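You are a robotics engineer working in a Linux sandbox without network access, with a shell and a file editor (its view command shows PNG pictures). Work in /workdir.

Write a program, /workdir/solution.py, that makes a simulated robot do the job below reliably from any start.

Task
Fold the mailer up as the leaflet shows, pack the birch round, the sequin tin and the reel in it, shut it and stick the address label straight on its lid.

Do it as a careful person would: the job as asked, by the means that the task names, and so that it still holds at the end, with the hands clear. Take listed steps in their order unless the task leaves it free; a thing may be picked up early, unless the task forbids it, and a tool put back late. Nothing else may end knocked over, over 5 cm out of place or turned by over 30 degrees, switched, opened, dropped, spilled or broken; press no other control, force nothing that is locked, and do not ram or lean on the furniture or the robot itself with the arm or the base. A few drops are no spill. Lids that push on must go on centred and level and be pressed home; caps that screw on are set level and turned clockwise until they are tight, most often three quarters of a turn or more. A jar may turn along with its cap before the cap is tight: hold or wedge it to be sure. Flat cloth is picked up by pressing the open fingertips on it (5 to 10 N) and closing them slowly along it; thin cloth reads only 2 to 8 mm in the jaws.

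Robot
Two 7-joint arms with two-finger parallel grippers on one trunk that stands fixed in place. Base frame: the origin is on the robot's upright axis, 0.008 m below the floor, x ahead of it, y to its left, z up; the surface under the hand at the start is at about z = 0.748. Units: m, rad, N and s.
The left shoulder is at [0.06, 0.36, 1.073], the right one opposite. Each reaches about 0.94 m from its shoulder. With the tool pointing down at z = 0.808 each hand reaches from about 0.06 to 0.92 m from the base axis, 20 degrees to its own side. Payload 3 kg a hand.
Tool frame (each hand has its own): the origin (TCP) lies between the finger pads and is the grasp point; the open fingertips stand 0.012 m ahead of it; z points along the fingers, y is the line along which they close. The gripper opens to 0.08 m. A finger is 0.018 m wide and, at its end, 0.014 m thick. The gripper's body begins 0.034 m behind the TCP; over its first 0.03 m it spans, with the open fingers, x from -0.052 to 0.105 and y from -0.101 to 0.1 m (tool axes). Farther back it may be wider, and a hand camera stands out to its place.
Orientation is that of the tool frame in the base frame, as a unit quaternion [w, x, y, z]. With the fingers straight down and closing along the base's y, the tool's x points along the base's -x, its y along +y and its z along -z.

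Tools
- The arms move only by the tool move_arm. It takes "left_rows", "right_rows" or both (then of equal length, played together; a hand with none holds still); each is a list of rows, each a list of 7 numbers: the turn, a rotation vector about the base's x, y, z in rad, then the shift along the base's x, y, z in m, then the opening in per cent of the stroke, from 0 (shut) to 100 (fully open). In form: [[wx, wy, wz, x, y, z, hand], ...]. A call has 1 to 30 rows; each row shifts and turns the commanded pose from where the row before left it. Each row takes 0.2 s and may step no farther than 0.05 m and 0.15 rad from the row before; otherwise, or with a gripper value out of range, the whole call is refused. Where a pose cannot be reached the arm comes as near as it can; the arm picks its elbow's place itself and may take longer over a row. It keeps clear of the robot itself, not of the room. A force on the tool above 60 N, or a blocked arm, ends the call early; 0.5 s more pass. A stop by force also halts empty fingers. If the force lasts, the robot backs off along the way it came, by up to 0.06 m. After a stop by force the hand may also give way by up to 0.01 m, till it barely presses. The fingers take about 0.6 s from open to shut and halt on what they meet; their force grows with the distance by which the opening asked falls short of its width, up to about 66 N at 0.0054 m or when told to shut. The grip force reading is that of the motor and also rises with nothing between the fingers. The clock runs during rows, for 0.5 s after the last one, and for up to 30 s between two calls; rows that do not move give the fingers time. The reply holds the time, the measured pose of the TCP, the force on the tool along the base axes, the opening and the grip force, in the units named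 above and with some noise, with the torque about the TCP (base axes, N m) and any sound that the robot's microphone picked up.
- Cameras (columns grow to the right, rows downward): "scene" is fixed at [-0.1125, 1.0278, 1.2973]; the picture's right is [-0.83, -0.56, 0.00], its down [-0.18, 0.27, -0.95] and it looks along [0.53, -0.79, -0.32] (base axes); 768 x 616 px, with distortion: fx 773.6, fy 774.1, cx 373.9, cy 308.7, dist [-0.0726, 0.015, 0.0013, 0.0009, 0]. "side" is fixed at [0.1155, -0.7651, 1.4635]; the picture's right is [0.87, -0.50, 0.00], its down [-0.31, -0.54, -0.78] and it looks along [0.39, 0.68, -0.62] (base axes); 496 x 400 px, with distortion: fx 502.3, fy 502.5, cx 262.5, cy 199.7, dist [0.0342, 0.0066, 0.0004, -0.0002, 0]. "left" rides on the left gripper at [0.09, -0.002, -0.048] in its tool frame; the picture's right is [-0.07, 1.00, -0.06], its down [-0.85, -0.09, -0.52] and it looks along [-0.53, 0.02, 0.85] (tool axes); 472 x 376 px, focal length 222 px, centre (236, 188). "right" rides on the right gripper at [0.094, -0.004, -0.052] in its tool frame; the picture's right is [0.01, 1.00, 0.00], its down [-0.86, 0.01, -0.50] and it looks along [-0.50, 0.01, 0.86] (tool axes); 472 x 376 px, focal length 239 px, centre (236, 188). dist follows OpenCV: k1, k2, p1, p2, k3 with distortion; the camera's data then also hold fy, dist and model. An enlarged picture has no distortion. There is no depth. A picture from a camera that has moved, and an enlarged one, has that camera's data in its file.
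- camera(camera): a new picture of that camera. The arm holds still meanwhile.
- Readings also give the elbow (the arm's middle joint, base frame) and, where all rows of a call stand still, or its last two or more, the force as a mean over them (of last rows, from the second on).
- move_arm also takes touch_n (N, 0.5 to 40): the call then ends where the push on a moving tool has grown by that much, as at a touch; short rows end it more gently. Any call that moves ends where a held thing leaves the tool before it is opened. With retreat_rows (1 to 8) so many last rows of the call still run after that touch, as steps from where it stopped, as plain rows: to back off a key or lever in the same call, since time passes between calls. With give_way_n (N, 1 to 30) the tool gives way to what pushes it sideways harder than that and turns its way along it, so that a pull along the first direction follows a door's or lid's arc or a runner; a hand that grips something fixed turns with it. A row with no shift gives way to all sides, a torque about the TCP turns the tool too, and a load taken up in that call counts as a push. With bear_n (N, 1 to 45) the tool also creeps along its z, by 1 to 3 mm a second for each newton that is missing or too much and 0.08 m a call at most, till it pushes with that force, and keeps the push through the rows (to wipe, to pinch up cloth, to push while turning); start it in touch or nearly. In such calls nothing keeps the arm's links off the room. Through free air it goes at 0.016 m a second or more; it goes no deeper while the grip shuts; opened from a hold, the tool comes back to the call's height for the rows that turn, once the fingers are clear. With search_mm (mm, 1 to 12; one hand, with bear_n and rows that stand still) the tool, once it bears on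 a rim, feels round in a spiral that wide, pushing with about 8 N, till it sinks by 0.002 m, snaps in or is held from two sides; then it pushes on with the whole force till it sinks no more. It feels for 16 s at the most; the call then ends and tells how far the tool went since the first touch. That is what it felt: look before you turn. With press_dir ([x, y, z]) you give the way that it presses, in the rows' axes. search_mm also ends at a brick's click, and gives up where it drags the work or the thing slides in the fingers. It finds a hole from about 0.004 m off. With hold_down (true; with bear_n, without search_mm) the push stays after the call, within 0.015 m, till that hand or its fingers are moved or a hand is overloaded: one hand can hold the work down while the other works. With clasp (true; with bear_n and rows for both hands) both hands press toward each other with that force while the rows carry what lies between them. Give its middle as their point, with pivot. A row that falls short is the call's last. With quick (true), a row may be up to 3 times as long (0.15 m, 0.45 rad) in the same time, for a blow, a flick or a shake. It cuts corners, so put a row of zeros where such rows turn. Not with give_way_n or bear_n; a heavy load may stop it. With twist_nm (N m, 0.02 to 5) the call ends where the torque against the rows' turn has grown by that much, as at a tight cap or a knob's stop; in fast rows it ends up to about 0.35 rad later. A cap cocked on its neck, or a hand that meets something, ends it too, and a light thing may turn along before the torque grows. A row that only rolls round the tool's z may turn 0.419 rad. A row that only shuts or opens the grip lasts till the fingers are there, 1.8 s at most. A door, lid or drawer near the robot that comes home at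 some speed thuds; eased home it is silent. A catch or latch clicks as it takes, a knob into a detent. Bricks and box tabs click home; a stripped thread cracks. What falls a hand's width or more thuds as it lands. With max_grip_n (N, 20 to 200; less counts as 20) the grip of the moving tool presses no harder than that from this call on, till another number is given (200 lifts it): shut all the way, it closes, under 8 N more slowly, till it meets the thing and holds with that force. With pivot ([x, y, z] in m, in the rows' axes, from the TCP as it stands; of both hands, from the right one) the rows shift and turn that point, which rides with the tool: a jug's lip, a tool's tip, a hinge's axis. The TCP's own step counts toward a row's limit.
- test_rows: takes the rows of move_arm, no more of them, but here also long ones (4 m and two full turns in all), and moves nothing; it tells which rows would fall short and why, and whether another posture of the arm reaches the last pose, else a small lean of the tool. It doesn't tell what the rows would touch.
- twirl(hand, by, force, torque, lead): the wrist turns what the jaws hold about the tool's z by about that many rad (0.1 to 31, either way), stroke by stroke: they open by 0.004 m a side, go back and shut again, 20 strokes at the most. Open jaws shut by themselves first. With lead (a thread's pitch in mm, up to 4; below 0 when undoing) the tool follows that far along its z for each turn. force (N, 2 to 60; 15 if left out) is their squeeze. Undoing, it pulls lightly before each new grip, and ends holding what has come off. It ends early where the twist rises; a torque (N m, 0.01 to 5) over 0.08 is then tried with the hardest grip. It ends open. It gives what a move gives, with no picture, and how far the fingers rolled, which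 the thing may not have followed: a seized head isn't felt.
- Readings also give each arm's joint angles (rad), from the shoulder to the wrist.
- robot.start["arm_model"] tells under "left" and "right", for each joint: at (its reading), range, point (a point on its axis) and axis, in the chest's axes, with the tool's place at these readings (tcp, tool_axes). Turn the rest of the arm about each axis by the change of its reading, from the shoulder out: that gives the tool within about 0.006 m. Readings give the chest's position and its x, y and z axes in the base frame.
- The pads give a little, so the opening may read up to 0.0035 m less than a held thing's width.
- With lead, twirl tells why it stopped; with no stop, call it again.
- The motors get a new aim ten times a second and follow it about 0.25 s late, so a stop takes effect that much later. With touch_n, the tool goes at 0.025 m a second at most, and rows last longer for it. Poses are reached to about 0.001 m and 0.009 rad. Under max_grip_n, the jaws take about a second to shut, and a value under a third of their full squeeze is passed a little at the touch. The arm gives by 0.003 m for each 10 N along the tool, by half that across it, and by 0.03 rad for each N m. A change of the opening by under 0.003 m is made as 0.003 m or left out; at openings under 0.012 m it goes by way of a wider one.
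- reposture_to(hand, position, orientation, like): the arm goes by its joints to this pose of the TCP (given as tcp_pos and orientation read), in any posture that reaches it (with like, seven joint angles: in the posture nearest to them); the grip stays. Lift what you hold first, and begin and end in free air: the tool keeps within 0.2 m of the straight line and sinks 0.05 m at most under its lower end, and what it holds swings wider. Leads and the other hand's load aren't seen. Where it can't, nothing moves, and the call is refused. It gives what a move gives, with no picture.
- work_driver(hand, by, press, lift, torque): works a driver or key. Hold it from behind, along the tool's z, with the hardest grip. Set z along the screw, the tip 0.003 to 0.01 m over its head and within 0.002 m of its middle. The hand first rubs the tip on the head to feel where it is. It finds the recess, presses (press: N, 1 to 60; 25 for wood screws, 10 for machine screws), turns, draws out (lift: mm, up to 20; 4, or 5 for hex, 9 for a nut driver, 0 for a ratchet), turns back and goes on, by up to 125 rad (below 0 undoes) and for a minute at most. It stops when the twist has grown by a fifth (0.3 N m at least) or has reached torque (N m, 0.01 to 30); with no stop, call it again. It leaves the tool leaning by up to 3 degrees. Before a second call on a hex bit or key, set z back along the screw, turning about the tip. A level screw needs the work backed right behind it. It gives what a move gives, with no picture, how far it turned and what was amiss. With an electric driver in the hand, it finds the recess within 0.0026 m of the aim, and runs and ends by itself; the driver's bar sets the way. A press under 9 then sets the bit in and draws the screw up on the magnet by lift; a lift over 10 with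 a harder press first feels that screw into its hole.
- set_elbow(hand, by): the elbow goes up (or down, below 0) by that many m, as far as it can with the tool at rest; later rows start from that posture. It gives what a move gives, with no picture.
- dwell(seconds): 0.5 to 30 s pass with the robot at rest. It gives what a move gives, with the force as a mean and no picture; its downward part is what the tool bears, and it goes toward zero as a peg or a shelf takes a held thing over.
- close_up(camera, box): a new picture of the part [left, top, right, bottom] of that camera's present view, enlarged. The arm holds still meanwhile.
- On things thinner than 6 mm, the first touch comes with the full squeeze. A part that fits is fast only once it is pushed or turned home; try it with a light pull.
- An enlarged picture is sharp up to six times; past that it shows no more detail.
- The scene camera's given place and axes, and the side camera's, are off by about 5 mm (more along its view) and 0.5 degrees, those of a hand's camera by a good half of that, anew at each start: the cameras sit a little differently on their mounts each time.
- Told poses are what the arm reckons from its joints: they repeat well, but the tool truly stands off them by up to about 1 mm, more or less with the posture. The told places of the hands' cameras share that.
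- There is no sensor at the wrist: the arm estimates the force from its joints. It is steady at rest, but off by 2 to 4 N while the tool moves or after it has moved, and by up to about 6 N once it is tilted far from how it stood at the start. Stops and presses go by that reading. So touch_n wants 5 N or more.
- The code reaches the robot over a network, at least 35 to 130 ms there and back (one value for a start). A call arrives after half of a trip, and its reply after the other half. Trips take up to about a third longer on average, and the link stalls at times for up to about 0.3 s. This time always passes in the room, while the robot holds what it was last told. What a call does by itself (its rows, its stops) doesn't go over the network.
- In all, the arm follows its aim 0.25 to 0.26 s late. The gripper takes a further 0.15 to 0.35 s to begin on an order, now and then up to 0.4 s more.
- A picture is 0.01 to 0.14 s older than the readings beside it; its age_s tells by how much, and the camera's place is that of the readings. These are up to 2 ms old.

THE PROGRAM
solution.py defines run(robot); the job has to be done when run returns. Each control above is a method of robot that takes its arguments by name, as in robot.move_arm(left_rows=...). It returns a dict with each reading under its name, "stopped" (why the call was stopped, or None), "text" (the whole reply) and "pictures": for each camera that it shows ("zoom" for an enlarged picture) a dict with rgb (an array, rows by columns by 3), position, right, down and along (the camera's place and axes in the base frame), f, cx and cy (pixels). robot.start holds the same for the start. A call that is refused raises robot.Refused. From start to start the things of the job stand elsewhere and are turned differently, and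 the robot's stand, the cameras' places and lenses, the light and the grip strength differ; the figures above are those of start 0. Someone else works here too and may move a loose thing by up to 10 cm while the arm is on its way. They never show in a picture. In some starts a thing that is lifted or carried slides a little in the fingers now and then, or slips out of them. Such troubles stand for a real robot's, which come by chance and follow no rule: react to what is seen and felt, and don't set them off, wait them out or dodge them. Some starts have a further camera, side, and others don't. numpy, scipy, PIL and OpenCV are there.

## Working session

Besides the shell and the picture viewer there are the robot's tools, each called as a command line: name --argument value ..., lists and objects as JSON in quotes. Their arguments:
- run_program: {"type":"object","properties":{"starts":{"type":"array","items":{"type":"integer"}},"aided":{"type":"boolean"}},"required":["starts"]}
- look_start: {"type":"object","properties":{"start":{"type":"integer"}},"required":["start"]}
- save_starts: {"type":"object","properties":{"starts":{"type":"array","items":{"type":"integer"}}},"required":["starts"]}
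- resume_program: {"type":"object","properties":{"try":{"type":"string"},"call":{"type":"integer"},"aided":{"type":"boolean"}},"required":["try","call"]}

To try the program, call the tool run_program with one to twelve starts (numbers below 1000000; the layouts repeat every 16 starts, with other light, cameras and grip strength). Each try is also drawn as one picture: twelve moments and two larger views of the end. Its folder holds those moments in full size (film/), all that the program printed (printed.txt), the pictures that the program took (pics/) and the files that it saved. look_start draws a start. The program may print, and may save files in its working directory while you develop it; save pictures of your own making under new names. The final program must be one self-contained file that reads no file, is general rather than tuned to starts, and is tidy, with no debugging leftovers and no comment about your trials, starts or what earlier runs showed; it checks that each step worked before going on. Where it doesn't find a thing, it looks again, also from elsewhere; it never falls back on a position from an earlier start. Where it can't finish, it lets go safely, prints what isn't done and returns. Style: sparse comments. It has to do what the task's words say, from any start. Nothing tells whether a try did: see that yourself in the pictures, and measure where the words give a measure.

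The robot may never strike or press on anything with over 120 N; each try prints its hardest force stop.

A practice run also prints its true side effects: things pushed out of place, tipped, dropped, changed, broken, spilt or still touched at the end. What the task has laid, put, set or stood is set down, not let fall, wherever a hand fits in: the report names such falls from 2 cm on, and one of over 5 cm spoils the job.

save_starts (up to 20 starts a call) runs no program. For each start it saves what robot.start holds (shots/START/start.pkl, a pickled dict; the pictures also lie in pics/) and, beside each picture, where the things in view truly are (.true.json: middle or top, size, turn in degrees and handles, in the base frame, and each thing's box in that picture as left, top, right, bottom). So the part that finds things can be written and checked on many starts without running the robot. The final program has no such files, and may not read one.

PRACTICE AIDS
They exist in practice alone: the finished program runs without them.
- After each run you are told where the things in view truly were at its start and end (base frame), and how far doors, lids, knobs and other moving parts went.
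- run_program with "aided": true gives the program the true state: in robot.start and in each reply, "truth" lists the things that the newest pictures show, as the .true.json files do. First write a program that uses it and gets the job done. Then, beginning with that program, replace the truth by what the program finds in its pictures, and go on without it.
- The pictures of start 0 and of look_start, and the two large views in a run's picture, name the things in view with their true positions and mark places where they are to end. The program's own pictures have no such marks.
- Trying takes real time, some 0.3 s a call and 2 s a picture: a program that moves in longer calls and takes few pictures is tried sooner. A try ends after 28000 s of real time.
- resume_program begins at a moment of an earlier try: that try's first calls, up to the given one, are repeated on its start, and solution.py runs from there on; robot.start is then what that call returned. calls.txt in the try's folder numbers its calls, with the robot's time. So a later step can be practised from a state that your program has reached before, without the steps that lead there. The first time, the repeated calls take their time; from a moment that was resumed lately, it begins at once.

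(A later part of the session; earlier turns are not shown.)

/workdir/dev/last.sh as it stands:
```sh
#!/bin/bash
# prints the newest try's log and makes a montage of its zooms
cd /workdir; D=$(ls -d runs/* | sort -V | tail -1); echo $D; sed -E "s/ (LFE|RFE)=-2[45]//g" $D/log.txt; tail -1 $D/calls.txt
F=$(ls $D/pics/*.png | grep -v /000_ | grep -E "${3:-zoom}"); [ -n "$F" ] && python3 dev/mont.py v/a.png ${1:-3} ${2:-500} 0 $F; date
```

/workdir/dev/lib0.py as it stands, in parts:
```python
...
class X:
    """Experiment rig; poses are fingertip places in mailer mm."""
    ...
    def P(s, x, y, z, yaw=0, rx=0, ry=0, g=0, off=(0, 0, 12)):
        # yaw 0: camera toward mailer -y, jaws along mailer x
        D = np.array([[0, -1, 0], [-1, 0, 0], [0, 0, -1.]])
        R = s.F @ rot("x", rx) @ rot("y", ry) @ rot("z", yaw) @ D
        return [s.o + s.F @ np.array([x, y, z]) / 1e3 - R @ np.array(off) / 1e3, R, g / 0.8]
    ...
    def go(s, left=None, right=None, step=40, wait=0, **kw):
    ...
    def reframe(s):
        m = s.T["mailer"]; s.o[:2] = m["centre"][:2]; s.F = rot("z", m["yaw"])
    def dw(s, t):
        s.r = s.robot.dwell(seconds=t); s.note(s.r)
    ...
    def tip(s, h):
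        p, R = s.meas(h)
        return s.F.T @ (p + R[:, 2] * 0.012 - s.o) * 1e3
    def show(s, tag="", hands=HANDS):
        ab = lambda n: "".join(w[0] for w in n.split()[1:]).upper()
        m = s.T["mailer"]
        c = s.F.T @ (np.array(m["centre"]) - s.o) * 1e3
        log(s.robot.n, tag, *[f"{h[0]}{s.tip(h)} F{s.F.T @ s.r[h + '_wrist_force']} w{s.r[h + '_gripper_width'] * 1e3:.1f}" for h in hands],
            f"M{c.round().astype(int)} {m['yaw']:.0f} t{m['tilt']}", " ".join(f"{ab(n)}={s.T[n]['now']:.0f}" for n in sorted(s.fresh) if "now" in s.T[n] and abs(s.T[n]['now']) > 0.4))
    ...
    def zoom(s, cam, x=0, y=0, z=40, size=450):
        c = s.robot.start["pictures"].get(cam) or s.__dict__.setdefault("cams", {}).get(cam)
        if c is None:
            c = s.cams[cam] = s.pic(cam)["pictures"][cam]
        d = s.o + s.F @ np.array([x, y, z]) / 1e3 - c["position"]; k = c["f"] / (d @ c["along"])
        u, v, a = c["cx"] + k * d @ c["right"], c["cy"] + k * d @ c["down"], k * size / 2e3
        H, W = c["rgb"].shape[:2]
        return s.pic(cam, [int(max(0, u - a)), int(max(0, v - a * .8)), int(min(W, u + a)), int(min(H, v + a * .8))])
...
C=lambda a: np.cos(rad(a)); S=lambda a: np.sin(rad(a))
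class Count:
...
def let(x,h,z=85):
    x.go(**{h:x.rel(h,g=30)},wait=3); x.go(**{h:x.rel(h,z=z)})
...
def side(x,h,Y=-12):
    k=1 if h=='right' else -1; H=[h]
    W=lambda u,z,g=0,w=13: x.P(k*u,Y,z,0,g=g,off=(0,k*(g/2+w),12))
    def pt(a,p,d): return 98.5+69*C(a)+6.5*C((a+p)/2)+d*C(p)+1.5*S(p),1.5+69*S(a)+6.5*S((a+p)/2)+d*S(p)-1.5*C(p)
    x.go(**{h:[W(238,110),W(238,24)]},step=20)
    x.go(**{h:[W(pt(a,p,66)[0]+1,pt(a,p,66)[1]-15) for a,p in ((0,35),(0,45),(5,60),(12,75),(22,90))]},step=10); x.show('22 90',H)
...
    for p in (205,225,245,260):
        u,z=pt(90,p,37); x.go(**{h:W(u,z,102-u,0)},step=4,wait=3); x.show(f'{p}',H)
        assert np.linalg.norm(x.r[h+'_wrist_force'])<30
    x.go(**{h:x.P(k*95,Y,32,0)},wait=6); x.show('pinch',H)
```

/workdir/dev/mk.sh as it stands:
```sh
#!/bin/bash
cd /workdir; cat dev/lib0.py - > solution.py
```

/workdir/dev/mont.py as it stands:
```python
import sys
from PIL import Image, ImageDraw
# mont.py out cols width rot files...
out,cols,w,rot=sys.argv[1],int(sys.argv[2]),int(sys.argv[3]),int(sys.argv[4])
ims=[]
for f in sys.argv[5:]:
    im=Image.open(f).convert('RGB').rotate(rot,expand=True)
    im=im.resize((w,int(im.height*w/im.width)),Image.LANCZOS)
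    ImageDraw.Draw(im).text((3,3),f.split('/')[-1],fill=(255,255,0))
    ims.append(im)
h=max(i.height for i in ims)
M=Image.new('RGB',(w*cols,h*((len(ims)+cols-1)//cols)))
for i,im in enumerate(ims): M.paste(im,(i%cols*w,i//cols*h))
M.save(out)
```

resume_program --try "035_start10" --call 88 --aided true

```text
start 10: the program ran to its end; ended at 437 s after 46 calls; force stops 0; side effects: post box left front ear is still touched; post box right dust is still touched; post box left inner is still touched; picture: runs/036_start10/film.png
truly, at the start (base frame, m): mailer middle [0.479, -0.068, 0.743], turned -87.0 degrees; birch round middle [0.449, 0.339, 0.758], turned 166.0 degrees; mailer inside top [0.483, -0.068, 0.745], turned -87.0 degrees; sequin tin middle [0.525, 0.308, 0.758], turned 34.0 degrees; reel middle [0.572, 0.235, 0.759], turned 80.0 degrees; address label middle [0.481, -0.391, 0.817], turned -106.0 degrees; mailer right outer wall middle [0.486, -0.201, 0.743], turned to 0.0 degrees (shut 90.0, open 0.0); mailer right wall top middle [0.489, -0.238, 0.743], turned to 0.0 degrees (shut 90.0, open 0.0); mailer right inner wall middle [0.491, -0.276, 0.743], turned to 0.0 degrees (shut 90.0, open 0.0); mailer right back ear middle [0.58, -0.185, 0.743], turned to 0.0 degrees (shut 90.0, open 0.0); label feeder middle [0.506, -0.399, 0.779], turned -106.0 degrees; mailer right front ear middle [0.391, -0.196, 0.743], turned to -0.0 degrees (shut 90.0, open 0.0); mailer back wall middle [0.575, -0.062, 0.743], turned to -0.0 degrees (shut 90.0, open 0.0); mailer right lid wing middle [0.676, -0.169, 0.743], turned to 0.0 degrees (shut 90.0, open 0.0); goods board middle [0.512, 0.303, 0.746], turned -132.0 degrees; mailer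 front wall middle [0.383, -0.073, 0.743], turned to 0.0 degrees (shut 90.0, open 0.0)
truly, at the end (base frame, m): mailer middle [0.442, -0.038, 0.743], turned -86.0 degrees; birch round middle [0.449, 0.339, 0.758], turned 166.0 degrees; mailer inside top [0.446, -0.037, 0.745], turned -86.0 degrees; sequin tin middle [0.525, 0.308, 0.758], turned 34.0 degrees; reel middle [0.572, 0.235, 0.759], turned 80.0 degrees; address label middle [0.481, -0.391, 0.817], turned -106.0 degrees; mailer left front ear middle [0.401, 0.055, 0.777], turned to 89.7 degrees (shut 90.0, open 0.0); mailer right lid wing middle [0.555, -0.117, 0.869], turned to 90.1 degrees (shut 90.0, open 0.0); mailer left outer wall middle [0.433, 0.092, 0.756], turned to 22.1 degrees (shut 90.0, open 0.0); mailer left back ear middle [0.482, 0.062, 0.784], turned to 85.7 degrees (shut 90.0, open 0.0); mailer left wall top middle [0.431, 0.127, 0.77], turned to 0.1 degrees (shut 90.0, open 0.0); mailer right back ear middle [0.495, -0.131, 0.784], turned to 86.1 degrees (shut 90.0, open 0.0); mailer left inner wall middle [0.429, 0.145, 0.802], turned to 41.9 degrees (shut 90.0, open 0.0); mailer lid middle [0.568, -0.029, 0.851], turned to -24.5 degrees (shut 90.0, open 0.0); mailer front wall middle [0.379, -0.042, 0.777], turned to 88.6 degrees (shut 90.0, open 0.0); mailer tuck flap middle [0.589, -0.028, 0.918], turned to 84.2 degrees (shut 90.0, open 0.0)
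truly, parts that move: mailer right outer wall turns from 90 (shut) to 0 (open) degrees: 0 at the start, 0 to 2.1 on the way, 0 at the end; mailer right wall top turns from 90 (shut) to 0 (open) degrees: 0 at the start, 0 to 0.1 on the way, 0.1 at the end; mailer right inner wall turns from 90 (shut) to 0 (open) degrees: 0 at the start, 0 to 0 on the way, -0 at the end; mailer right back ear turns from 90 (shut) to 0 (open) degrees: 0 at the start, 0 to 145.6 on the way, 86.1 at the end; mailer right front ear turns from 90 (shut) to 0 (open) degrees: -0 at the start, -51 to 144.6 on the way, 85.6 at the end; mailer back wall turns from 90 (shut) to 0 (open) degrees: -0 at the start, -0.1 to 73.5 on the way, 70.4 at the end; mailer right lid wing turns from 90 (shut) to 0 (open) degrees: 0 at the start, 0 to 156.1 on the way, 90.1 at the end; mailer front wall turns from 90 (shut) to 0 (open) degrees: 0 at the start, 0 to 152.8 on the way, 88.6 at the end
```

```bash
cd /workdir && dev/last.sh 2 600 2>/dev/null | cut -c1-210
```

```text
runs/036_start10
4 grab r[ 60.  -61.4  35. ] F[-0.   1.  -0.4] w2.8 M[0 0 1] -86 t0 FW=90 LBE=86 LIW=44 LWT=0 RBE=86 RFE=-26
5 carried r[59.3 19.2 35. ] F[-0.9  0.1 -0.6] w2.8 M[-1 80  1] -86 t0 FW=90 LFE=2 LIW=44 LWT=0 RBE=86 RFE=-26
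8 90 l[-110.4  -18.9   42.5] F[-1.6 -0.7  2.1] w0.0 M[1 0 1] -86 t0 FW=90 LBE=86 LFE=95 LIW=44 LOW=0 LWT=0 RBE=86 RFE=-26
10 top l[-71.  -22.5  42. ] F[-8.2  1.4  0.7] w0.0 M[1 0 3] -86 t1 FW=90 LBE=86 LFE=141 LIW=44 LOW=0 LWT=0 RFE=-26 ROW=1
11 off l[-125.5  -26.9  120.2] F[ 0.5 -1.7  1.7] w0.0 M[0 0 1] -86 t0 FW=90 LBE=86 LFE=84 LIW=44 LOW=0 LWT=0 RBE=86 RFE=-26 ROW=1
16 grab l[-60.6 -60.8  35.3] F[ 0.6 -1.3  1.6] w2.8 M[1 1 1] -86 t0 FW=90 LBE=86 LFE=84 LIW=44 LOW=0 LWT=0 RFE=-26
18 90 r[108.2 -19.9  41.2] F[0.1 0.3 0.1] w0.0 M[-1  2  1] -85 t0 FW=90 LFE=84 LIW=44 LOW=0 LWT=0 RBE=86 RFE=102 ROW=0
20 top r[ 70.7 -23.1  40.6] F[ 7.4  4.7 -1.6] w0.0 M[0 1 3] -86 t1 FW=89 LFE=84 LOW=1 LWT=0 RBE=86 RFE=145 ROW=0
21 off r[124.5 -27.  118.8] F[ 0.9 -0.6 -1.8] w0.0 M[1 1 1] -86 t0 FW=90 LBE=86 LFE=84 LIW=44 LOW=1 LWT=0 RFE=86
23 wing r[ 86.3 164.4  31.8] F[ 1.2 -0.6 -1.1] w2.8 M[0 0 1] -86 t0 FW=90 LFE=84 LIW=44 LOW=1 LWT=0 RBE=86 RLW=90 TF=84
24 (10, 3) r[ 86.8 162.   45.2] F[-0.7  1.4 -2.8] w2.8 M[0 0 4] -86 t3 BW=2 FW=92 LFE=84 LIW=44 LWT=0 L=-1 RBE=86 RLW=90 TF=84
25 (30, 8) r[ 88.1 153.2  70. ] F[ 2.5  6.8 -6.2] w2.8 M[ 1 -1  7] -86 t4 BW=13 FW=92 LFE=84 LIW=44 LOW=1 LWT=0 L=-7 RBE=86 RLW=89 TF=84
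26 (60, 12) r[ 88.2 125.2  97.5] F[ 3.6  7.9 -5. ] w2.8 M[ 1 -2  7] -87 t4 BW=34 FW=92 LBE=86 LFE=84 LOW=1 LWT=0 L=-11 RBE=86 RLW=89 TF=84
27 (91, 15) r[ 88.   88.  110.5] F[3.5 9.8 0.4] w2.8 M[ 0 -3  1] -87 t0 BW=72 FW=91 LBE=86 LFE=84 LOW=1 LWT=0 L=-41 RBE=86 RLW=90 TF=84
29 (91, 29) r[ 86.8  76.5 113.2] F[-0.   3.7 -0.8] w2.8 M[ 0 -3  2] -86 t1 BW=74 FW=92 LBE=86 LFE=84 LOW=1 LWT=0 L=-30 RBE=86 RLW=90 TF=84
30 pressed r[ 86.8  77.8 111.3] F[ 3.  7. 14.] w2.8 M[ 0 -3  1] -86 t0 BW=72 FW=91 LBE=86 LFE=84 LOW=1 LWT=0 L=-27 RBE=86 RLW=90 TF=84
33 free r[ 86.7  77.9 111. ] F[ 4.   8.1 13.6] w2.8 M[ 0 -3  1] -86 t0 BW=71 LIW=43 LWT=0 L=-26 RBE=86 RFE=86 RLW=90 TF=84
37 22 90 l[-182.1  -11.4   84.4] F[-2.1 -0.6  0.4] w0.0 M[ 0 -1  1] -86 t0 BW=71 LBE=86 LFE=84 LIW=67 LOW=18 LWT=7 L=-26 RBE=86 RLW=90 TF=84
38 88 150 l[-68.9 -11.  102.8] F[-0.3 -0.9  2.4] w0.0 M[ 0 -1  1] -86 t0 BW=71 FW=88 LBE=86 LFE=84 LLW=93 LOW=22 L=-25 RBE=86 RLW=90 TF=84
39 90 180 l[-57.4 -10.6  77.5] F[ 0.5 -0.5  1.8] w0.0 M[ 0 -1  1] -86 t0 BW=71 FW=88 LBE=86 LFE=84 LOW=22 L=-25 RBE=86 RLW=90 TF=84
40 open l[-83.4 -10.2  83.9] F[ 1.8 -0.6  1. ] w52.4 M[ 0 -1  1] -86 t0 FW=88 LBE=86 LFE=84 LIW=44 LLW=93 LOW=22 L=-25 RBE=86 RLW=90
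41 205 l[-81.5 -11.2  60.9] F[1.5 0.4 2.1] w43.2 M[ 0 -1  1] -86 t0 BW=71 FW=88 LBE=86 LFE=84 LIW=44 LOW=22 L=-25 RBE=86 RLW=90
42 225 l[-84.4 -10.9  48.8] F[ 0.3 -0.1  2.1] w36.4 M[ 0 -1  1] -86 t0 BW=70 FW=88 LBE=86 LFE=84 LIW=44 LOW=22 L=-25 RBE=86 RLW=90
43 245 l[-89.4 -10.7  39.7] F[ 0.7 -0.8  2. ] w27.2 M[ 0 -1  1] -86 t0 BW=70 FW=88 LBE=86 LFE=84 LIW=44 LOW=22 L=-25 RBE=86 RLW=90
44 260 l[-93.6 -10.7  35.9] F[ 0.5 -0.7  1.7] w18.4 M[ 0 -1  1] -86 t0 FW=88 LBE=86 LFE=84 LIW=44 LOW=22 L=-25 RBE=86 RLW=90 TF=84
45 pinch l[-95.8 -10.2  33.5] F[1.8 0.2 4.6] w2.8 M[ 0 -1  1] -86 t0 FW=89 LBE=86 LFE=90 LIW=42 LOW=22 L=-24 RBE=86 RLW=90 TF=84
46 end l[-95.8 -10.2  33.5] F[1.8 0.2 4.6] w2.8 r[ 86.7  80.4 110.5] F[ 2.2  7.5 12.7] w2.8 M[ 0 -1  1] -86 t0 FW=89 LBE=86 LFE=90 LIW=42 LOW=22 L=-24 RBE=86 RLW=90 TF=84
134 437.0 s close_up
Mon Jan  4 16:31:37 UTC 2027
```

```bash
cd /workdir && python3 - <<'EOF'
s=open('dev/lib0.py').read()
s=s.replace("W(*pt(a,p,50)) for a,p in ((35,103),(55,120),(75,135),(88,150))]},step=10); x.show('88 150',H)","W(*pt(a,p,44)) for a,p in ((35,110),(45,121),(55,132))]},step=10); x.show('55 132',H)")
s=s.replace("[W(*pt(90,165,50)),W(*pt(90,180,50))]","[W(*pt(a,p,46)) for a,p in ((65,144),(75,155),(88,170),(90,180))]").replace("u,z=pt(90,180,50)","u,z=pt(90,180,46)")
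open('dev/lib0.py','w').write(s)
EOF
cat <<'EOF' | dev/mk.sh
def run(robot):
    x=X(robot); P=x.P; R=['right']; L=['left']; x.cmd['left'][2]=0; LE=-25; Y=170
    x.go(right=[P(130,100,140,0,g=30),P(87,200,90,0,rx=LE,g=30),P(87,Y,30,0,rx=LE,g=30)],step=20); x.go(right=P(87,Y,30,0,rx=LE,g=13),wait=3)
    x.go(right=P(87,Y,12,0,rx=LE,g=13),step=2,touch_n=6); x.show('palm',R); Z=x.tip('right')[2]
    x.go(right=P(87,Y,Z,0,rx=LE),wait=5,max_grip_n=200); x.show('wing',R); u,v=Y-130.5,Z-1.5
    ch=lambda b,A: P(87,61.5+69*C(b)+u*C(A)-v*S(A),1.5+69*S(b)+u*S(A)+v*C(A),0,rx=A+LE-min(4,b/10))
    prev=(0,0)
    for k in ((12,15),(32,30),(60,35),(80,30),(91,10),(91,28)):
        x.go(right=[ch(*w) for w in np.linspace(prev,k,5)[1:]],step=10,wait=1); x.show(str(k),R); prev=k
        if k==(91,10): x.dw(6)
    x.go(right=x.cmd['right'],wait=7,bear_n=15,hold_down=True,press_dir=list(x.F@[0,-S(18),-C(18)])); x.show('pressed',R)
    let(x,'left'); x.go(left=[P(-180,-40,140,-90),P(-250,-12,130,0)]); x.show('free',R); x.reframe()
    x.zoom('scene',0,60,60,600)
    side(x,'left')
    x.zoom('scene',0,60,60,500); x.show('end')
EOF
```

```text
(no output)
```

resume_program --try "036_start10" --call 109 --aided true

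```text
start 10: the program crashed; ended at 433 s after 23 calls; force stops 0; side effects: post box right dust is still touched; post box left inner is still touched; picture: runs/037_start10/film.png
truly, at the start (base frame, m): mailer middle [0.479, -0.068, 0.743], turned -87.0 degrees; birch round middle [0.449, 0.339, 0.758], turned 166.0 degrees; mailer inside top [0.483, -0.068, 0.745], turned -87.0 degrees; sequin tin middle [0.525, 0.308, 0.758], turned 34.0 degrees; reel middle [0.572, 0.235, 0.759], turned 80.0 degrees; address label middle [0.481, -0.391, 0.817], turned -106.0 degrees; mailer right outer wall middle [0.486, -0.201, 0.743], turned to 0.0 degrees (shut 90.0, open 0.0); mailer right wall top middle [0.489, -0.238, 0.743], turned to 0.0 degrees (shut 90.0, open 0.0); mailer right inner wall middle [0.491, -0.276, 0.743], turned to 0.0 degrees (shut 90.0, open 0.0); mailer right back ear middle [0.58, -0.185, 0.743], turned to 0.0 degrees (shut 90.0, open 0.0); label feeder middle [0.506, -0.399, 0.779], turned -106.0 degrees; mailer right front ear middle [0.391, -0.196, 0.743], turned to -0.0 degrees (shut 90.0, open 0.0); mailer back wall middle [0.575, -0.062, 0.743], turned to -0.0 degrees (shut 90.0, open 0.0); mailer right lid wing middle [0.676, -0.169, 0.743], turned to 0.0 degrees (shut 90.0, open 0.0); goods board middle [0.512, 0.303, 0.746], turned -132.0 degrees; mailer front wall middle [0.383, -0.073, 0.743], turned to 0.0 degrees (shut 90.0, open 0.0)
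truly, at the end (base frame, m): mailer middle [0.442, -0.038, 0.743], turned -86.0 degrees; birch round middle [0.449, 0.339, 0.758], turned 166.0 degrees; mailer inside top [0.446, -0.038, 0.745], turned -86.0 degrees; sequin tin middle [0.525, 0.308, 0.758], turned 34.0 degrees; reel middle [0.572, 0.235, 0.759], turned 80.0 degrees; address label middle [0.481, -0.391, 0.817], turned -106.0 degrees; mailer left inner wall middle [0.436, 0.051, 0.811], turned to 105.2 degrees (shut 90.0, open 0.0); mailer right lid wing middle [0.554, -0.117, 0.86], turned to 90.0 degrees (shut 90.0, open 0.0); mailer left wall top middle [0.433, 0.085, 0.811], turned to 11.2 degrees (shut 90.0, open 0.0); mailer left front ear middle [0.401, 0.051, 0.777], turned to 94.3 degrees (shut 90.0, open 0.0); mailer left outer wall middle [0.434, 0.072, 0.776], turned to 69.2 degrees (shut 90.0, open 0.0); mailer left back ear middle [0.469, 0.059, 0.776], turned to 88.4 degrees (shut 90.0, open 0.0); mailer lid middle [0.558, -0.03, 0.837], turned to -66.2 degrees (shut 90.0, open 0.0); mailer right back ear middle [0.483, -0.133, 0.776], turned to 86.1 degrees (shut 90.0, open 0.0); mailer front wall middle [0.38, -0.043, 0.777], turned to 88.1 degrees (shut 90.0, open 0.0); mailer tuck flap middle [0.602, -0.027, 0.891], turned to 84.2 degrees (shut 90.0, open 0.0)
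truly, parts that move: mailer right outer wall turns from 90 (shut) to 0 (open) degrees: 0 at the start, 0 to 1.3 on the way, 0.2 at the end; mailer right wall top turns from 90 (shut) to 0 (open) degrees: 0 at the start, 0 to 0.1 on the way, 0.1 at the end; mailer right inner wall turns from 90 (shut) to 0 (open) degrees: 0 at the start, 0 to 0 on the way, -0 at the end; mailer right back ear turns from 90 (shut) to 0 (open) degrees: 0 at the start, 0 to 86.2 on the way, 86.1 at the end; mailer right front ear turns from 90 (shut) to 0 (open) degrees: -0 at the start, -26.3 to 144.6 on the way, 85.6 at the end; mailer back wall turns from 90 (shut) to 0 (open) degrees: -0 at the start, -0.1 to 90 on the way, 90 at the end; mailer right lid wing turns from 90 (shut) to 0 (open) degrees: 0 at the start, 0 to 92.8 on the way, 90 at the end; mailer front wall turns from 90 (shut) to 0 (open) degrees: 0 at the start, 0 to 92.2 on the way, 88.1 at the end
Traceback (most recent call last):
  File "solution.py", line 172, in run
    side(x,'left')
    ~~~~^^^^^^^^^^
  File "solution.py", line 157, in side
    assert np.linalg.norm(x.r[h+'_wrist_force'])<30
           ^^^^^^^^^^^^^^^^^^^^^^^^^^^^^^^^^^^^^^^^
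AssertionError
```

```bash
cd /workdir && dev/last.sh 2 600 2>/dev/null | cut -c1-210
```

```text
runs/037_start10
3 palm r[ 86.9 169.1  25. ] F[-1.2 -1.4  0.2] w12.8 M[0 0 1] -86 t0 FW=90 LFE=84 LIW=44 LOW=1 LWT=0 RBE=86 RLW=93 TF=84
4 wing r[ 86.9 169.2  25. ] F[-1.4 -1.2  0. ] w2.8 M[0 0 1] -86 t0 FW=90 LFE=84 LIW=44 LOW=1 LWT=0 RBE=86 RLW=90 TF=84
5 (12, 15) r[ 86.7 161.3  49. ] F[ 0.4  2.4 -2.1] w2.8 M[0 0 4] -86 t3 BW=6 FW=92 LFE=84 LIW=44 LWT=0 L=6 RBE=86 RLW=90 TF=84
6 (32, 30) r[ 88.3 144.4  78. ] F[ 1.5  6.8 -2.3] w2.8 M[ 0 -2  5] -87 t3 BW=22 FW=92 LBE=86 LFE=84 LOW=0 LWT=0 L=2 RBE=86 RLW=89 TF=84
7 (60, 35) r[ 88.8 117.5 104. ] F[ 2.7 10.  -2.2] w2.8 M[ 1 -3  5] -87 t2 BW=51 FW=92 LBE=86 LFE=84 LOW=1 LWT=0 L=-21 RBE=86 RLW=89 TF=84
8 (80, 30) r[ 88.8  99.  110.8] F[ 1.3  7.5 -1.1] w2.8 M[ 1 -3  3] -87 t2 BW=72 FW=92 LBE=86 LFE=84 LOW=1 LWT=0 L=-46 RBE=86 RLW=90 TF=84
9 (91, 10) r[ 87.6  97.2 101.9] F[ 2.7  6.  -1. ] w2.8 M[ 0 -3  3] -87 t1 BW=85 FW=92 LBE=86 LFE=84 LWT=0 L=-79 RBE=86 RLW=90 TF=84
11 (91, 28) r[ 87.3  85.2 110.4] F[ 0.8  2.9 -0.5] w2.8 M[ 0 -2  2] -86 t1 BW=87 FW=92 LBE=86 LFE=84 LWT=0 L=-63 RBE=86 RLW=89 TF=84
12 pressed r[ 87.5  83.4 108.2] F[ 3.4  3.  15. ] w2.8 M[ 0 -2  1] -86 t0 BW=90 FW=91 LBE=86 LFE=84 LWT=0 L=-65 RBE=86 RLW=90 TF=84
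15 free r[ 87.3  83.4 108.1] F[ 3.1  2.8 15.3] w2.8 M[ 0 -2  1] -86 t0 BW=90 LIW=44 LWT=0 L=-66 RBE=86 RFE=86 RLW=90 TF=84
19 22 90 l[-182.5  -12.2   84.5] F[-1.1 -0.8  1.4] w0.0 M[ 0 -1  1] -86 t0 BW=90 LBE=86 LFE=84 LIW=68 LOW=17 LWT=7 L=-66 RBE=86 RLW=90 TF=84
20 55 132 l[-122.8  -12.1   98.6] F[-0.6 -1.2  1.9] w0.0 M[ 0 -2  1] -86 t0 LBE=86 LFE=85 LIW=82 LLW=93 LOW=43 LWT=10 L=-66 RBE=86 RLW=90 TF=84
21 90 180 l[-61.3 -11.6  77. ] F[ 0.5 -1.6  3.8] w0.0 M[ 0 -2  1] -86 t0 BW=90 FW=88 LBE=89 LFE=88 LIW=93 LOW=77 LWT=10 L=-66 RBE=86 RLW=90
22 open l[-87.3 -11.7  83.1] F[-0.1  0.5  2.2] w51.6 M[ 0 -2  1] -86 t0 LBE=88 LFE=88 LIW=93 LLW=93 LOW=71 LWT=9 L=-66 RBE=86 RLW=90 TF=84
23 205 l[-83.  -11.9  71.5] F[-10.5  -6.8  34.4] w44.0 M[ 0 -2  1] -86 t0 FW=88 LBE=88 LFE=94 LIW=105 LOW=69 LWT=11 L=-66 RBE=86 RLW=90 TF=84
132 432.9 s move_arm
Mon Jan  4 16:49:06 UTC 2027
```

```bash
cd /workdir && ls && cat dev/lib0.py && cat dev/mk.sh dev/last.sh
```

```text
dev
pics
runs
shots
solution.py
start0
v
import json
import numpy as np
from scipy.spatial.transform import Rotation as Rot

HANDS = ("left", "right")
rad = np.radians
LOG = open("log.txt", "w")
def log(*a):
    print(*a, file=LOG, flush=True)
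np.set_printoptions(precision=1, suppress=True, linewidth=200)

def rot(axis, deg):
    return Rot.from_rotvec(rad(deg) * np.eye(3)["xyz".index(axis)]).as_matrix()

class X:
    """Experiment rig; poses are fingertip places in mailer mm."""
    def __init__(s, robot, o=None, yaw=None):
        s.robot = Count(robot); s.r = robot.start; s.T = {}; s.cmd = {}; s.note(s.r)
        for h in HANDS:
            s.cmd[h] = [*s.meas(h), s.r[h + "_gripper_width"] / 0.0008]
        m = s.T.get("mailer")
        s.o = np.array(o if o is not None else [*m["centre"][:2], m["foot_top_z"][0]])
        s.F = rot("z", m["yaw"] if yaw is None else yaw)
    def note(s, r):
        s.fresh = set()
        for t in r.get("truth") or []:
            s.T[t["name"]] = t; s.fresh.add(t["name"])
    def meas(s, h):
        w, x, y, z = s.r[h + "_orientation"]
        return np.array(s.r[h + "_tcp_pos"]), Rot.from_quat([x, y, z, w]).as_matrix()
    def P(s, x, y, z, yaw=0, rx=0, ry=0, g=0, off=(0, 0, 12)):
        # yaw 0: camera toward mailer -y, jaws along mailer x
        D = np.array([[0, -1, 0], [-1, 0, 0], [0, 0, -1.]])
        R = s.F @ rot("x", rx) @ rot("y", ry) @ rot("z", yaw) @ D
        return [s.o + s.F @ np.array([x, y, z]) / 1e3 - R @ np.array(off) / 1e3, R, g / 0.8]
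    def rows(s, h, wps, step):
        out = []; p, R, g = s.cmd[h]
        for q, Q, k in wps:
            w = Rot.from_matrix(Q @ R.T).as_rotvec(); d = q - p
            n = max(1, int(np.ceil(max(np.linalg.norm(d) / (step / 1e3), np.linalg.norm(w) / 0.14) - 1e-6)))
            out += [[*(w / n), *(d / n), float(np.clip(k, 0, 100))]] * n
            p, R, g = q, Q, k
        return out
    def go(s, left=None, right=None, step=40, wait=0, **kw):
        W = {h: (w if isinstance(w[0], list) else [w]) for h, w in zip(HANDS, (left, right)) if w is not None}
        rows = {h: s.rows(h, w, step) for h, w in W.items()}
        n = max(map(len, rows.values())) + wait
        for h in rows:
            rows[h] += [[0] * 6 + [rows[h][-1][6]]] * (n - len(rows[h]))
        for i in range(0, n, 30):
            s.r = s.robot.move_arm(**{h + "_rows": [list(map(float, r)) for r in rows[h][i:i + 30]] for h in rows}, **kw)
            s.note(s.r)
            extra = [l for l in s.r["text"].split("\n") if not l.startswith(("time", "left_", "right_", "chest", "stopped in", "stops so far")) and "joints allow" not in l]
            if extra: log("   >>", str(extra)[:200])
            if s.r["stopped"] and "as much as was asked" not in s.r["stopped"]: log("   STOP", s.r["stopped"][:150])
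            if s.r["stopped"] or "bear_n" in kw or "give_way_n" in kw or extra:
                for h in rows: s.cmd[h] = [*s.meas(h), rows[h][-1][6]]
                if s.r["stopped"] or extra: return s.r["stopped"] or extra
        if "bear_n" not in kw and "give_way_n" not in kw:
            for h in W:
                s.cmd[h] = list(W[h][-1])
                e = np.linalg.norm(s.meas(h)[0] - s.cmd[h][0]); a = Rot.from_matrix(s.meas(h)[1] @ s.cmd[h][1].T).magnitude()
                if e > 0.02 or a > 0.06:
                    log("   SHORT", h, e, a, s.r[h + "_joint angles"]); s.cmd[h][:2] = s.meas(h)
    def reframe(s):
        m = s.T["mailer"]; s.o[:2] = m["centre"][:2]; s.F = rot("z", m["yaw"])
    def dw(s, t):
        s.r = s.robot.dwell(seconds=t); s.note(s.r)
    def rel(s, h, x=0, y=0, z=0, g=None):
        p, R, k = s.cmd[h]
        return [p + s.F @ np.array([x, y, z]) / 1e3, R, k if g is None else g / 0.8]
    def press(s, h, mm=6, far=15):
        s.go(**{h: s.rel(h, z=-far)}, step=2, touch_n=6)
        if mm: s.go(**{h: s.rel(h, z=-mm)}, step=3)
    def hold(s, h, n=20):
        s.go(**{h: s.cmd[h]}, wait=7, bear_n=n, hold_down=True, press_dir=[0, 0, -1])
    def tip(s, h):
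        p, R = s.meas(h)
        return s.F.T @ (p + R[:, 2] * 0.012 - s.o) * 1e3
    def show(s, tag="", hands=HANDS):
        ab = lambda n: "".join(w[0] for w in n.split()[1:]).upper()
        m = s.T["mailer"]
        c = s.F.T @ (np.array(m["centre"]) - s.o) * 1e3
        log(s.robot.n, tag, *[f"{h[0]}{s.tip(h)} F{s.F.T @ s.r[h + '_wrist_force']} w{s.r[h + '_gripper_width'] * 1e3:.1f}" for h in hands],
            f"M{c.round().astype(int)} {m['yaw']:.0f} t{m['tilt']}", " ".join(f"{ab(n)}={s.T[n]['now']:.0f}" for n in sorted(s.fresh) if "now" in s.T[n] and abs(s.T[n]['now']) > 0.4))
    def pic(s, cam, box=None):
        r = s.robot.camera(camera=cam) if box is None else s.robot.close_up(camera=cam, box=box)
        s.note(r); return r
    def zoom(s, cam, x=0, y=0, z=40, size=450):
        c = s.robot.start["pictures"].get(cam) or s.__dict__.setdefault("cams", {}).get(cam)
        if c is None:
            c = s.cams[cam] = s.pic(cam)["pictures"][cam]
        d = s.o + s.F @ np.array([x, y, z]) / 1e3 - c["position"]; k = c["f"] / (d @ c["along"])
        u, v, a = c["cx"] + k * d @ c["right"], c["cy"] + k * d @ c["down"], k * size / 2e3
        H, W = c["rgb"].shape[:2]
        return s.pic(cam, [int(max(0, u - a)), int(max(0, v - a * .8)), int(min(W, u + a)), int(min(H, v + a * .8))])
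    def table(s, h):
        s.go(**{h: s.rel(h, z=-14)}, step=1.5, touch_n=8); return s.tip(h)[2]
    def free(s, h, z=35):
        s.go(**{h: s.rel(h, z=z)}, wait=1); s.cmd[h][:2] = s.meas(h)
C=lambda a: np.cos(rad(a)); S=lambda a: np.sin(rad(a))
class Count:
    def __init__(s, r): s.r = r; s.n = 0; s.start = r.start
    def __getattr__(s, k):
        s.n += 1; return getattr(s.r, k)

def corner(x,pt,n,z,yaw,lean=0,g=0,w=13):
    n=np.array([*n,0.]); D=rot("z",yaw)@np.array([[0,-1,0],[-1,0,0],[0,0,-1.]]); t=-D.T@n
    off=t*(9*abs(t[0])+(w+g/2)*abs(t[1]))+[0,0,12]; R=x.F@Rot.from_rotvec(rad(lean)*np.cross([0,0,1],n)).as_matrix()@D
    return [x.o+x.F@np.array([*pt,z])/1e3-R@off/1e3,R,g/.8]
def crease(x,h,hinge,n,r,yaw,top,yaw2=None,lean=0,pre=7):
    H=[h]; hinge=np.array(hinge,float); n=np.array(n,float); yaw2=yaw if yaw2 is None else yaw2
    Q=lambda rho,z,l=0,w=yaw: corner(x,hinge+n*rho,n,z,w,l)
    x.go(**{h:[Q(r+6,110),Q(r+6,30),Q(r+6,6)]},step=30); z0=x.table(h)
    x.go(**{h:[Q(r+5,z0+.4),Q(r-pre,z0+.4)]},step=3,wait=1)
    d=(x.meas(h)[0]-Q(r,z0)[0])@x.F@[*n,0]*1e3+.7; log('    d',round(d,1),'z0',round(z0,1),x.F.T@x.r[h+'_wrist_force']); hinge+=n*d
    k=r-12; lift=55 if r==66 else 42
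    A=lambda a: Q((r-pre+a/25)*C(a)+1.2*S(a),z0+.3+(r-pre+a/15)*S(a))
    x.go(**{h:[A(a) for a in (2,4,6,9,12,16,20,25,30,36,42,48,55) if a<=lift]},step=12,wait=16); x.show('flick',H)
    B=lambda a: Q(r*C(a)-3+a/20,z0+max(2,r*S(a)-12))
    x.go(**{h:[A(a) for a in (48,42,36,30,25) if a<lift]+[Q(r+5,r*S(25)),Q(r+5,3)]},step=12); x.show('rel',H)
    over=lambda a,w=yaw2: Q(k*C(a)+1.5*S(a),z0+1.5+k*S(a)-1.5*C(a),lean*min(1,max(0,a-90)/40),w)
    x.go(**{h:[B(a) for a in (12,16,20,25,30,37,45,55,65,75,83)]+[over(90,w) for w in np.linspace(yaw,yaw2,7)]},step=12); x.show('90',H)
    x.go(**{h:[over(a) for a in np.linspace(90,top,8)[1:]]},step=12); x.dw(8); x.show('top',H)
    x.go(**{h:[over(a) for a in np.linspace(top,top*.62-25,12)[1:]]+[Q(k*C(top*.62-25)+8,110,0,yaw2)]},step=15); x.show('off',H)
def grab(x,h,u):
    w=-90 if h=='left' else 90
    x.go(**{h:[x.P(u,-61.5,120,w,g=50),x.P(u,-61.5,35,w,g=50)]},step=25); x.go(**{h:x.P(u,-61.5,35,w)},wait=5,max_grip_n=200); x.show('grab',[h]); assert x.r[h+'_gripper_width']>.001
def carry(x,h,dx,dy,let=True):
    p=x.cmd[h]; x.go(**{h:[x.rel(h,z=1),x.rel(h,dx,dy,1),x.rel(h,dx,dy)]},step=8); x.show('carried',[h])
    if let: x.go(**{h:x.rel(h,g=30)},wait=3); x.go(**{h:x.rel(h,z=85)})
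    x.reframe()
def front_ear(x,h,top=146):
    k=1 if h=='right' else -1; H=[h]
    def E(e,z=42,r=42):
        t=1.5+13*abs(S(e))+9*abs(C(e))
        return x.P(k*(95+r*C(e)+t*S(e)),-61.5+r*S(e)-t*C(e),z,0)
    x.go(**{h:[E(-55,110),E(-55)]},step=20)
    x.go(**{h:[E(e) for e in np.linspace(-45,90,13)]},step=12); x.show('90',H)
    x.go(**{h:[E(e) for e in np.linspace(100,top,6)]},step=12); x.dw(8); x.show('top',H)
    x.go(**{h:[E(e) for e in np.linspace(top,70,10)[1:]]+[E(70,120)]},step=15); x.show('off',H)
def let(x,h,z=85):
    x.go(**{h:x.rel(h,g=30)},wait=3); x.go(**{h:x.rel(h,z=z)})
def wingpose(x,b,A,g=0,u=38,v=42):
    return x.P(87,61.5+69*C(b)+u*C(A)-v*S(A),1.5+69*S(b)+u*S(A)+v*C(A),0,rx=A-20,g=g,off=(0,0,0))
def side(x,h,Y=-12):
    k=1 if h=='right' else -1; H=[h]
    W=lambda u,z,g=0,w=13: x.P(k*u,Y,z,0,g=g,off=(0,k*(g/2+w),12))
    def pt(a,p,d): return 98.5+69*C(a)+6.5*C((a+p)/2)+d*C(p)+1.5*S(p),1.5+69*S(a)+6.5*S((a+p)/2)+d*S(p)-1.5*C(p)
    x.go(**{h:[W(238,110),W(238,24)]},step=20)
    x.go(**{h:[W(pt(a,p,66)[0]+1,pt(a,p,66)[1]-15) for a,p in ((0,35),(0,45),(5,60),(12,75),(22,90))]},step=10); x.show('22 90',H)
    x.go(**{h:[W(*pt(a,p,44)) for a,p in ((35,110),(45,121),(55,132))]},step=10); x.show('55 132',H)
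    x.go(**{h:[W(*pt(a,p,46)) for a,p in ((65,144),(75,155),(88,170),(90,180))]},step=8); x.show('90 180',H)
    u,z=pt(90,180,46); x.go(**{h:[W(u,z+6,g) for g in (0,6,12,18,24,30,36,42,48,52)]},wait=3); x.show('open',H)
    for p in (205,225,245,260):
        u,z=pt(90,p,37); x.go(**{h:W(u,z,102-u,0)},step=4,wait=3); x.show(f'{p}',H)
        assert np.linalg.norm(x.r[h+'_wrist_force'])<30
    x.go(**{h:x.P(k*95,Y,32,0)},wait=6); x.show('pinch',H)
#!/bin/bash
cd /workdir; cat dev/lib0.py - > solution.py
#!/bin/bash
# prints the newest try's log and makes a montage of its zooms
cd /workdir; D=$(ls -d runs/* | sort -V | tail -1); echo $D; sed -E "s/ (LFE|RFE)=-2[45]//g" $D/log.txt; tail -1 $D/calls.txt
F=$(ls $D/pics/*.png | grep -v /000_ | grep -E "${3:-zoom}"); [ -n "$F" ] && python3 dev/mont.py v/a.png ${1:-3} ${2:-500} 0 $F; date
```

```bash
cd /workdir && ls -d */ && find . -maxdepth 2 -type d -name '0*' | sort | tail -8; for d in $(find . -maxdepth 2 -type d -name '03[567]*' | sort); do echo "=== $d"; sed -n '/^def run/,$p' $d/solution.py; done
```

```text
dev/
pics/
runs/
shots/
start0/
v/
./runs/031_start10
./runs/032_start10
./runs/033_start10
./runs/034_start10
./runs/035_start10
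./runs/036_start10
./runs/037_start10
./shots/0
=== ./runs/035_start10
def run(robot):
    x=X(robot); P=x.P; R=['right']; L=['left']
    x.go(right=[P(85,33,150,90,g=80),P(85,33,60,179,g=80),P(85,33,7,179,g=80)],left=[P(-200,-150,200,-90),P(-70,-150,120,-90)]); x.hold('right',25)
    crease(x,'left',(-70,-61.5),(0,-1),69.5,-90,160)
    x.free('right'); x.go(right=[P(72,105,60,90,ry=12,g=80),P(72,105,9,90,ry=12,g=80)]); x.hold('right',25); x.reframe()
    front_ear(x,'left')
    x.free('right',100); x.go(right=P(150,105,130,90,g=80))
    grab(x,'left',-40); carry(x,'left',-30,-115)
    x.go(right=[P(72,105,120,90,ry=12,g=80),P(72,105,9,90,ry=12,g=80)],left=[P(-150,0,150,-90),P(-150,250,150,-90)],step=25); x.hold('right',25)
    crease(x,'left',(-50,250.5),(0,1),62,-90,146)
    x.go(left=P(-165,202,120,-90))
    crease(x,'left',(-87,202),(-1,0),60,0,157,-90,20)
    crease(x,'left',(-95,88),(-1,0),57,0,146,-90,20)
    crease(x,'left',(-174,0),(-1,0),66,0,92)
    x.free('right',110); x.go(right=P(200,150,150,90)); x.reframe()
    x.go(left=[P(-200,100,130,-90,g=80),P(-45,135,130,-90,g=80),P(-45,135,40,-90,g=80)],step=25); x.go(left=P(-45,135,7,-90,g=80),step=15); x.hold('left',25)
    crease(x,'right',(87,202),(1,0),60,0,157,90,20)
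    crease(x,'right',(95,88),(1,0),57,0,146,90,20)
    x.go(right=P(180,-50,130,30)); front_ear(x,'right')
    x.free('left',110); x.reframe(); x.go(right=P(200,-50,150,0)); grab(x,'left',-50)
    x.zoom('side',0,60,30,600)
=== ./runs/036_start10
def run(robot):
    x=X(robot); P=x.P; R=['right']; L=['left']
    x.free('left',110); x.reframe(); x.go(left=P(-200,50,150,-90,g=0),right=P(120,0,150,90,g=50)); grab(x,'right',60); carry(x,'right',0,80,False)
    x.go(left=P(-150,-80,150,0)); front_ear(x,'left'); let(x,'right'); x.go(right=P(200,-80,150,30),left=P(-120,-60,150,-90)); x.reframe()
    grab(x,'left',-60); front_ear(x,'right'); x.reframe()
    x.go(right=[P(130,100,140,0,g=30),P(87,185,100,0,rx=-20,g=30),wingpose(x,0,0,30)],step=20); x.go(right=wingpose(x,0,0),wait=5,max_grip_n=200); x.show('wing',R)
    prev=(0,0)
    for k in ((10,3),(30,8),(60,12),(91,15),(91,29)):
        x.go(right=[wingpose(x,*w) for w in np.linspace(prev,k,5)[1:]],step=10,wait=1); x.show(str(k),R); prev=k
        if k==(91,15): x.dw(6)
    x.go(right=x.cmd['right'],wait=7,bear_n=15,hold_down=True,press_dir=list(x.F@[0,-S(12),-C(12)])); x.show('pressed',R)
    let(x,'left'); x.go(left=[P(-180,-40,140,-90),P(-250,-12,130,0)]); x.show('free',R); x.reframe()
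    x.zoom('scene',0,60,60,600)
    side(x,'left')
    x.zoom('scene',0,60,60,500); x.show('end')
=== ./runs/037_start10
def run(robot):
    x=X(robot); P=x.P; R=['right']; L=['left']; x.cmd['left'][2]=0; LE=-25; Y=170
    x.go(right=[P(130,100,140,0,g=30),P(87,200,90,0,rx=LE,g=30),P(87,Y,30,0,rx=LE,g=30)],step=20); x.go(right=P(87,Y,30,0,rx=LE,g=13),wait=3)
    x.go(right=P(87,Y,12,0,rx=LE,g=13),step=2,touch_n=6); x.show('palm',R); Z=x.tip('right')[2]
    x.go(right=P(87,Y,Z,0,rx=LE),wait=5,max_grip_n=200); x.show('wing',R); u,v=Y-130.5,Z-1.5
    ch=lambda b,A: P(87,61.5+69*C(b)+u*C(A)-v*S(A),1.5+69*S(b)+u*S(A)+v*C(A),0,rx=A+LE-min(4,b/10))
    prev=(0,0)
    for k in ((12,15),(32,30),(60,35),(80,30),(91,10),(91,28)):
        x.go(right=[ch(*w) for w in np.linspace(prev,k,5)[1:]],step=10,wait=1); x.show(str(k),R); prev=k
        if k==(91,10): x.dw(6)
    x.go(right=x.cmd['right'],wait=7,bear_n=15,hold_down=True,press_dir=list(x.F@[0,-S(18),-C(18)])); x.show('pressed',R)
    let(x,'left'); x.go(left=[P(-180,-40,140,-90),P(-250,-12,130,0)]); x.show('free',R); x.reframe()
    x.zoom('scene',0,60,60,600)
    side(x,'left')
    x.zoom('scene',0,60,60,500); x.show('end')
```

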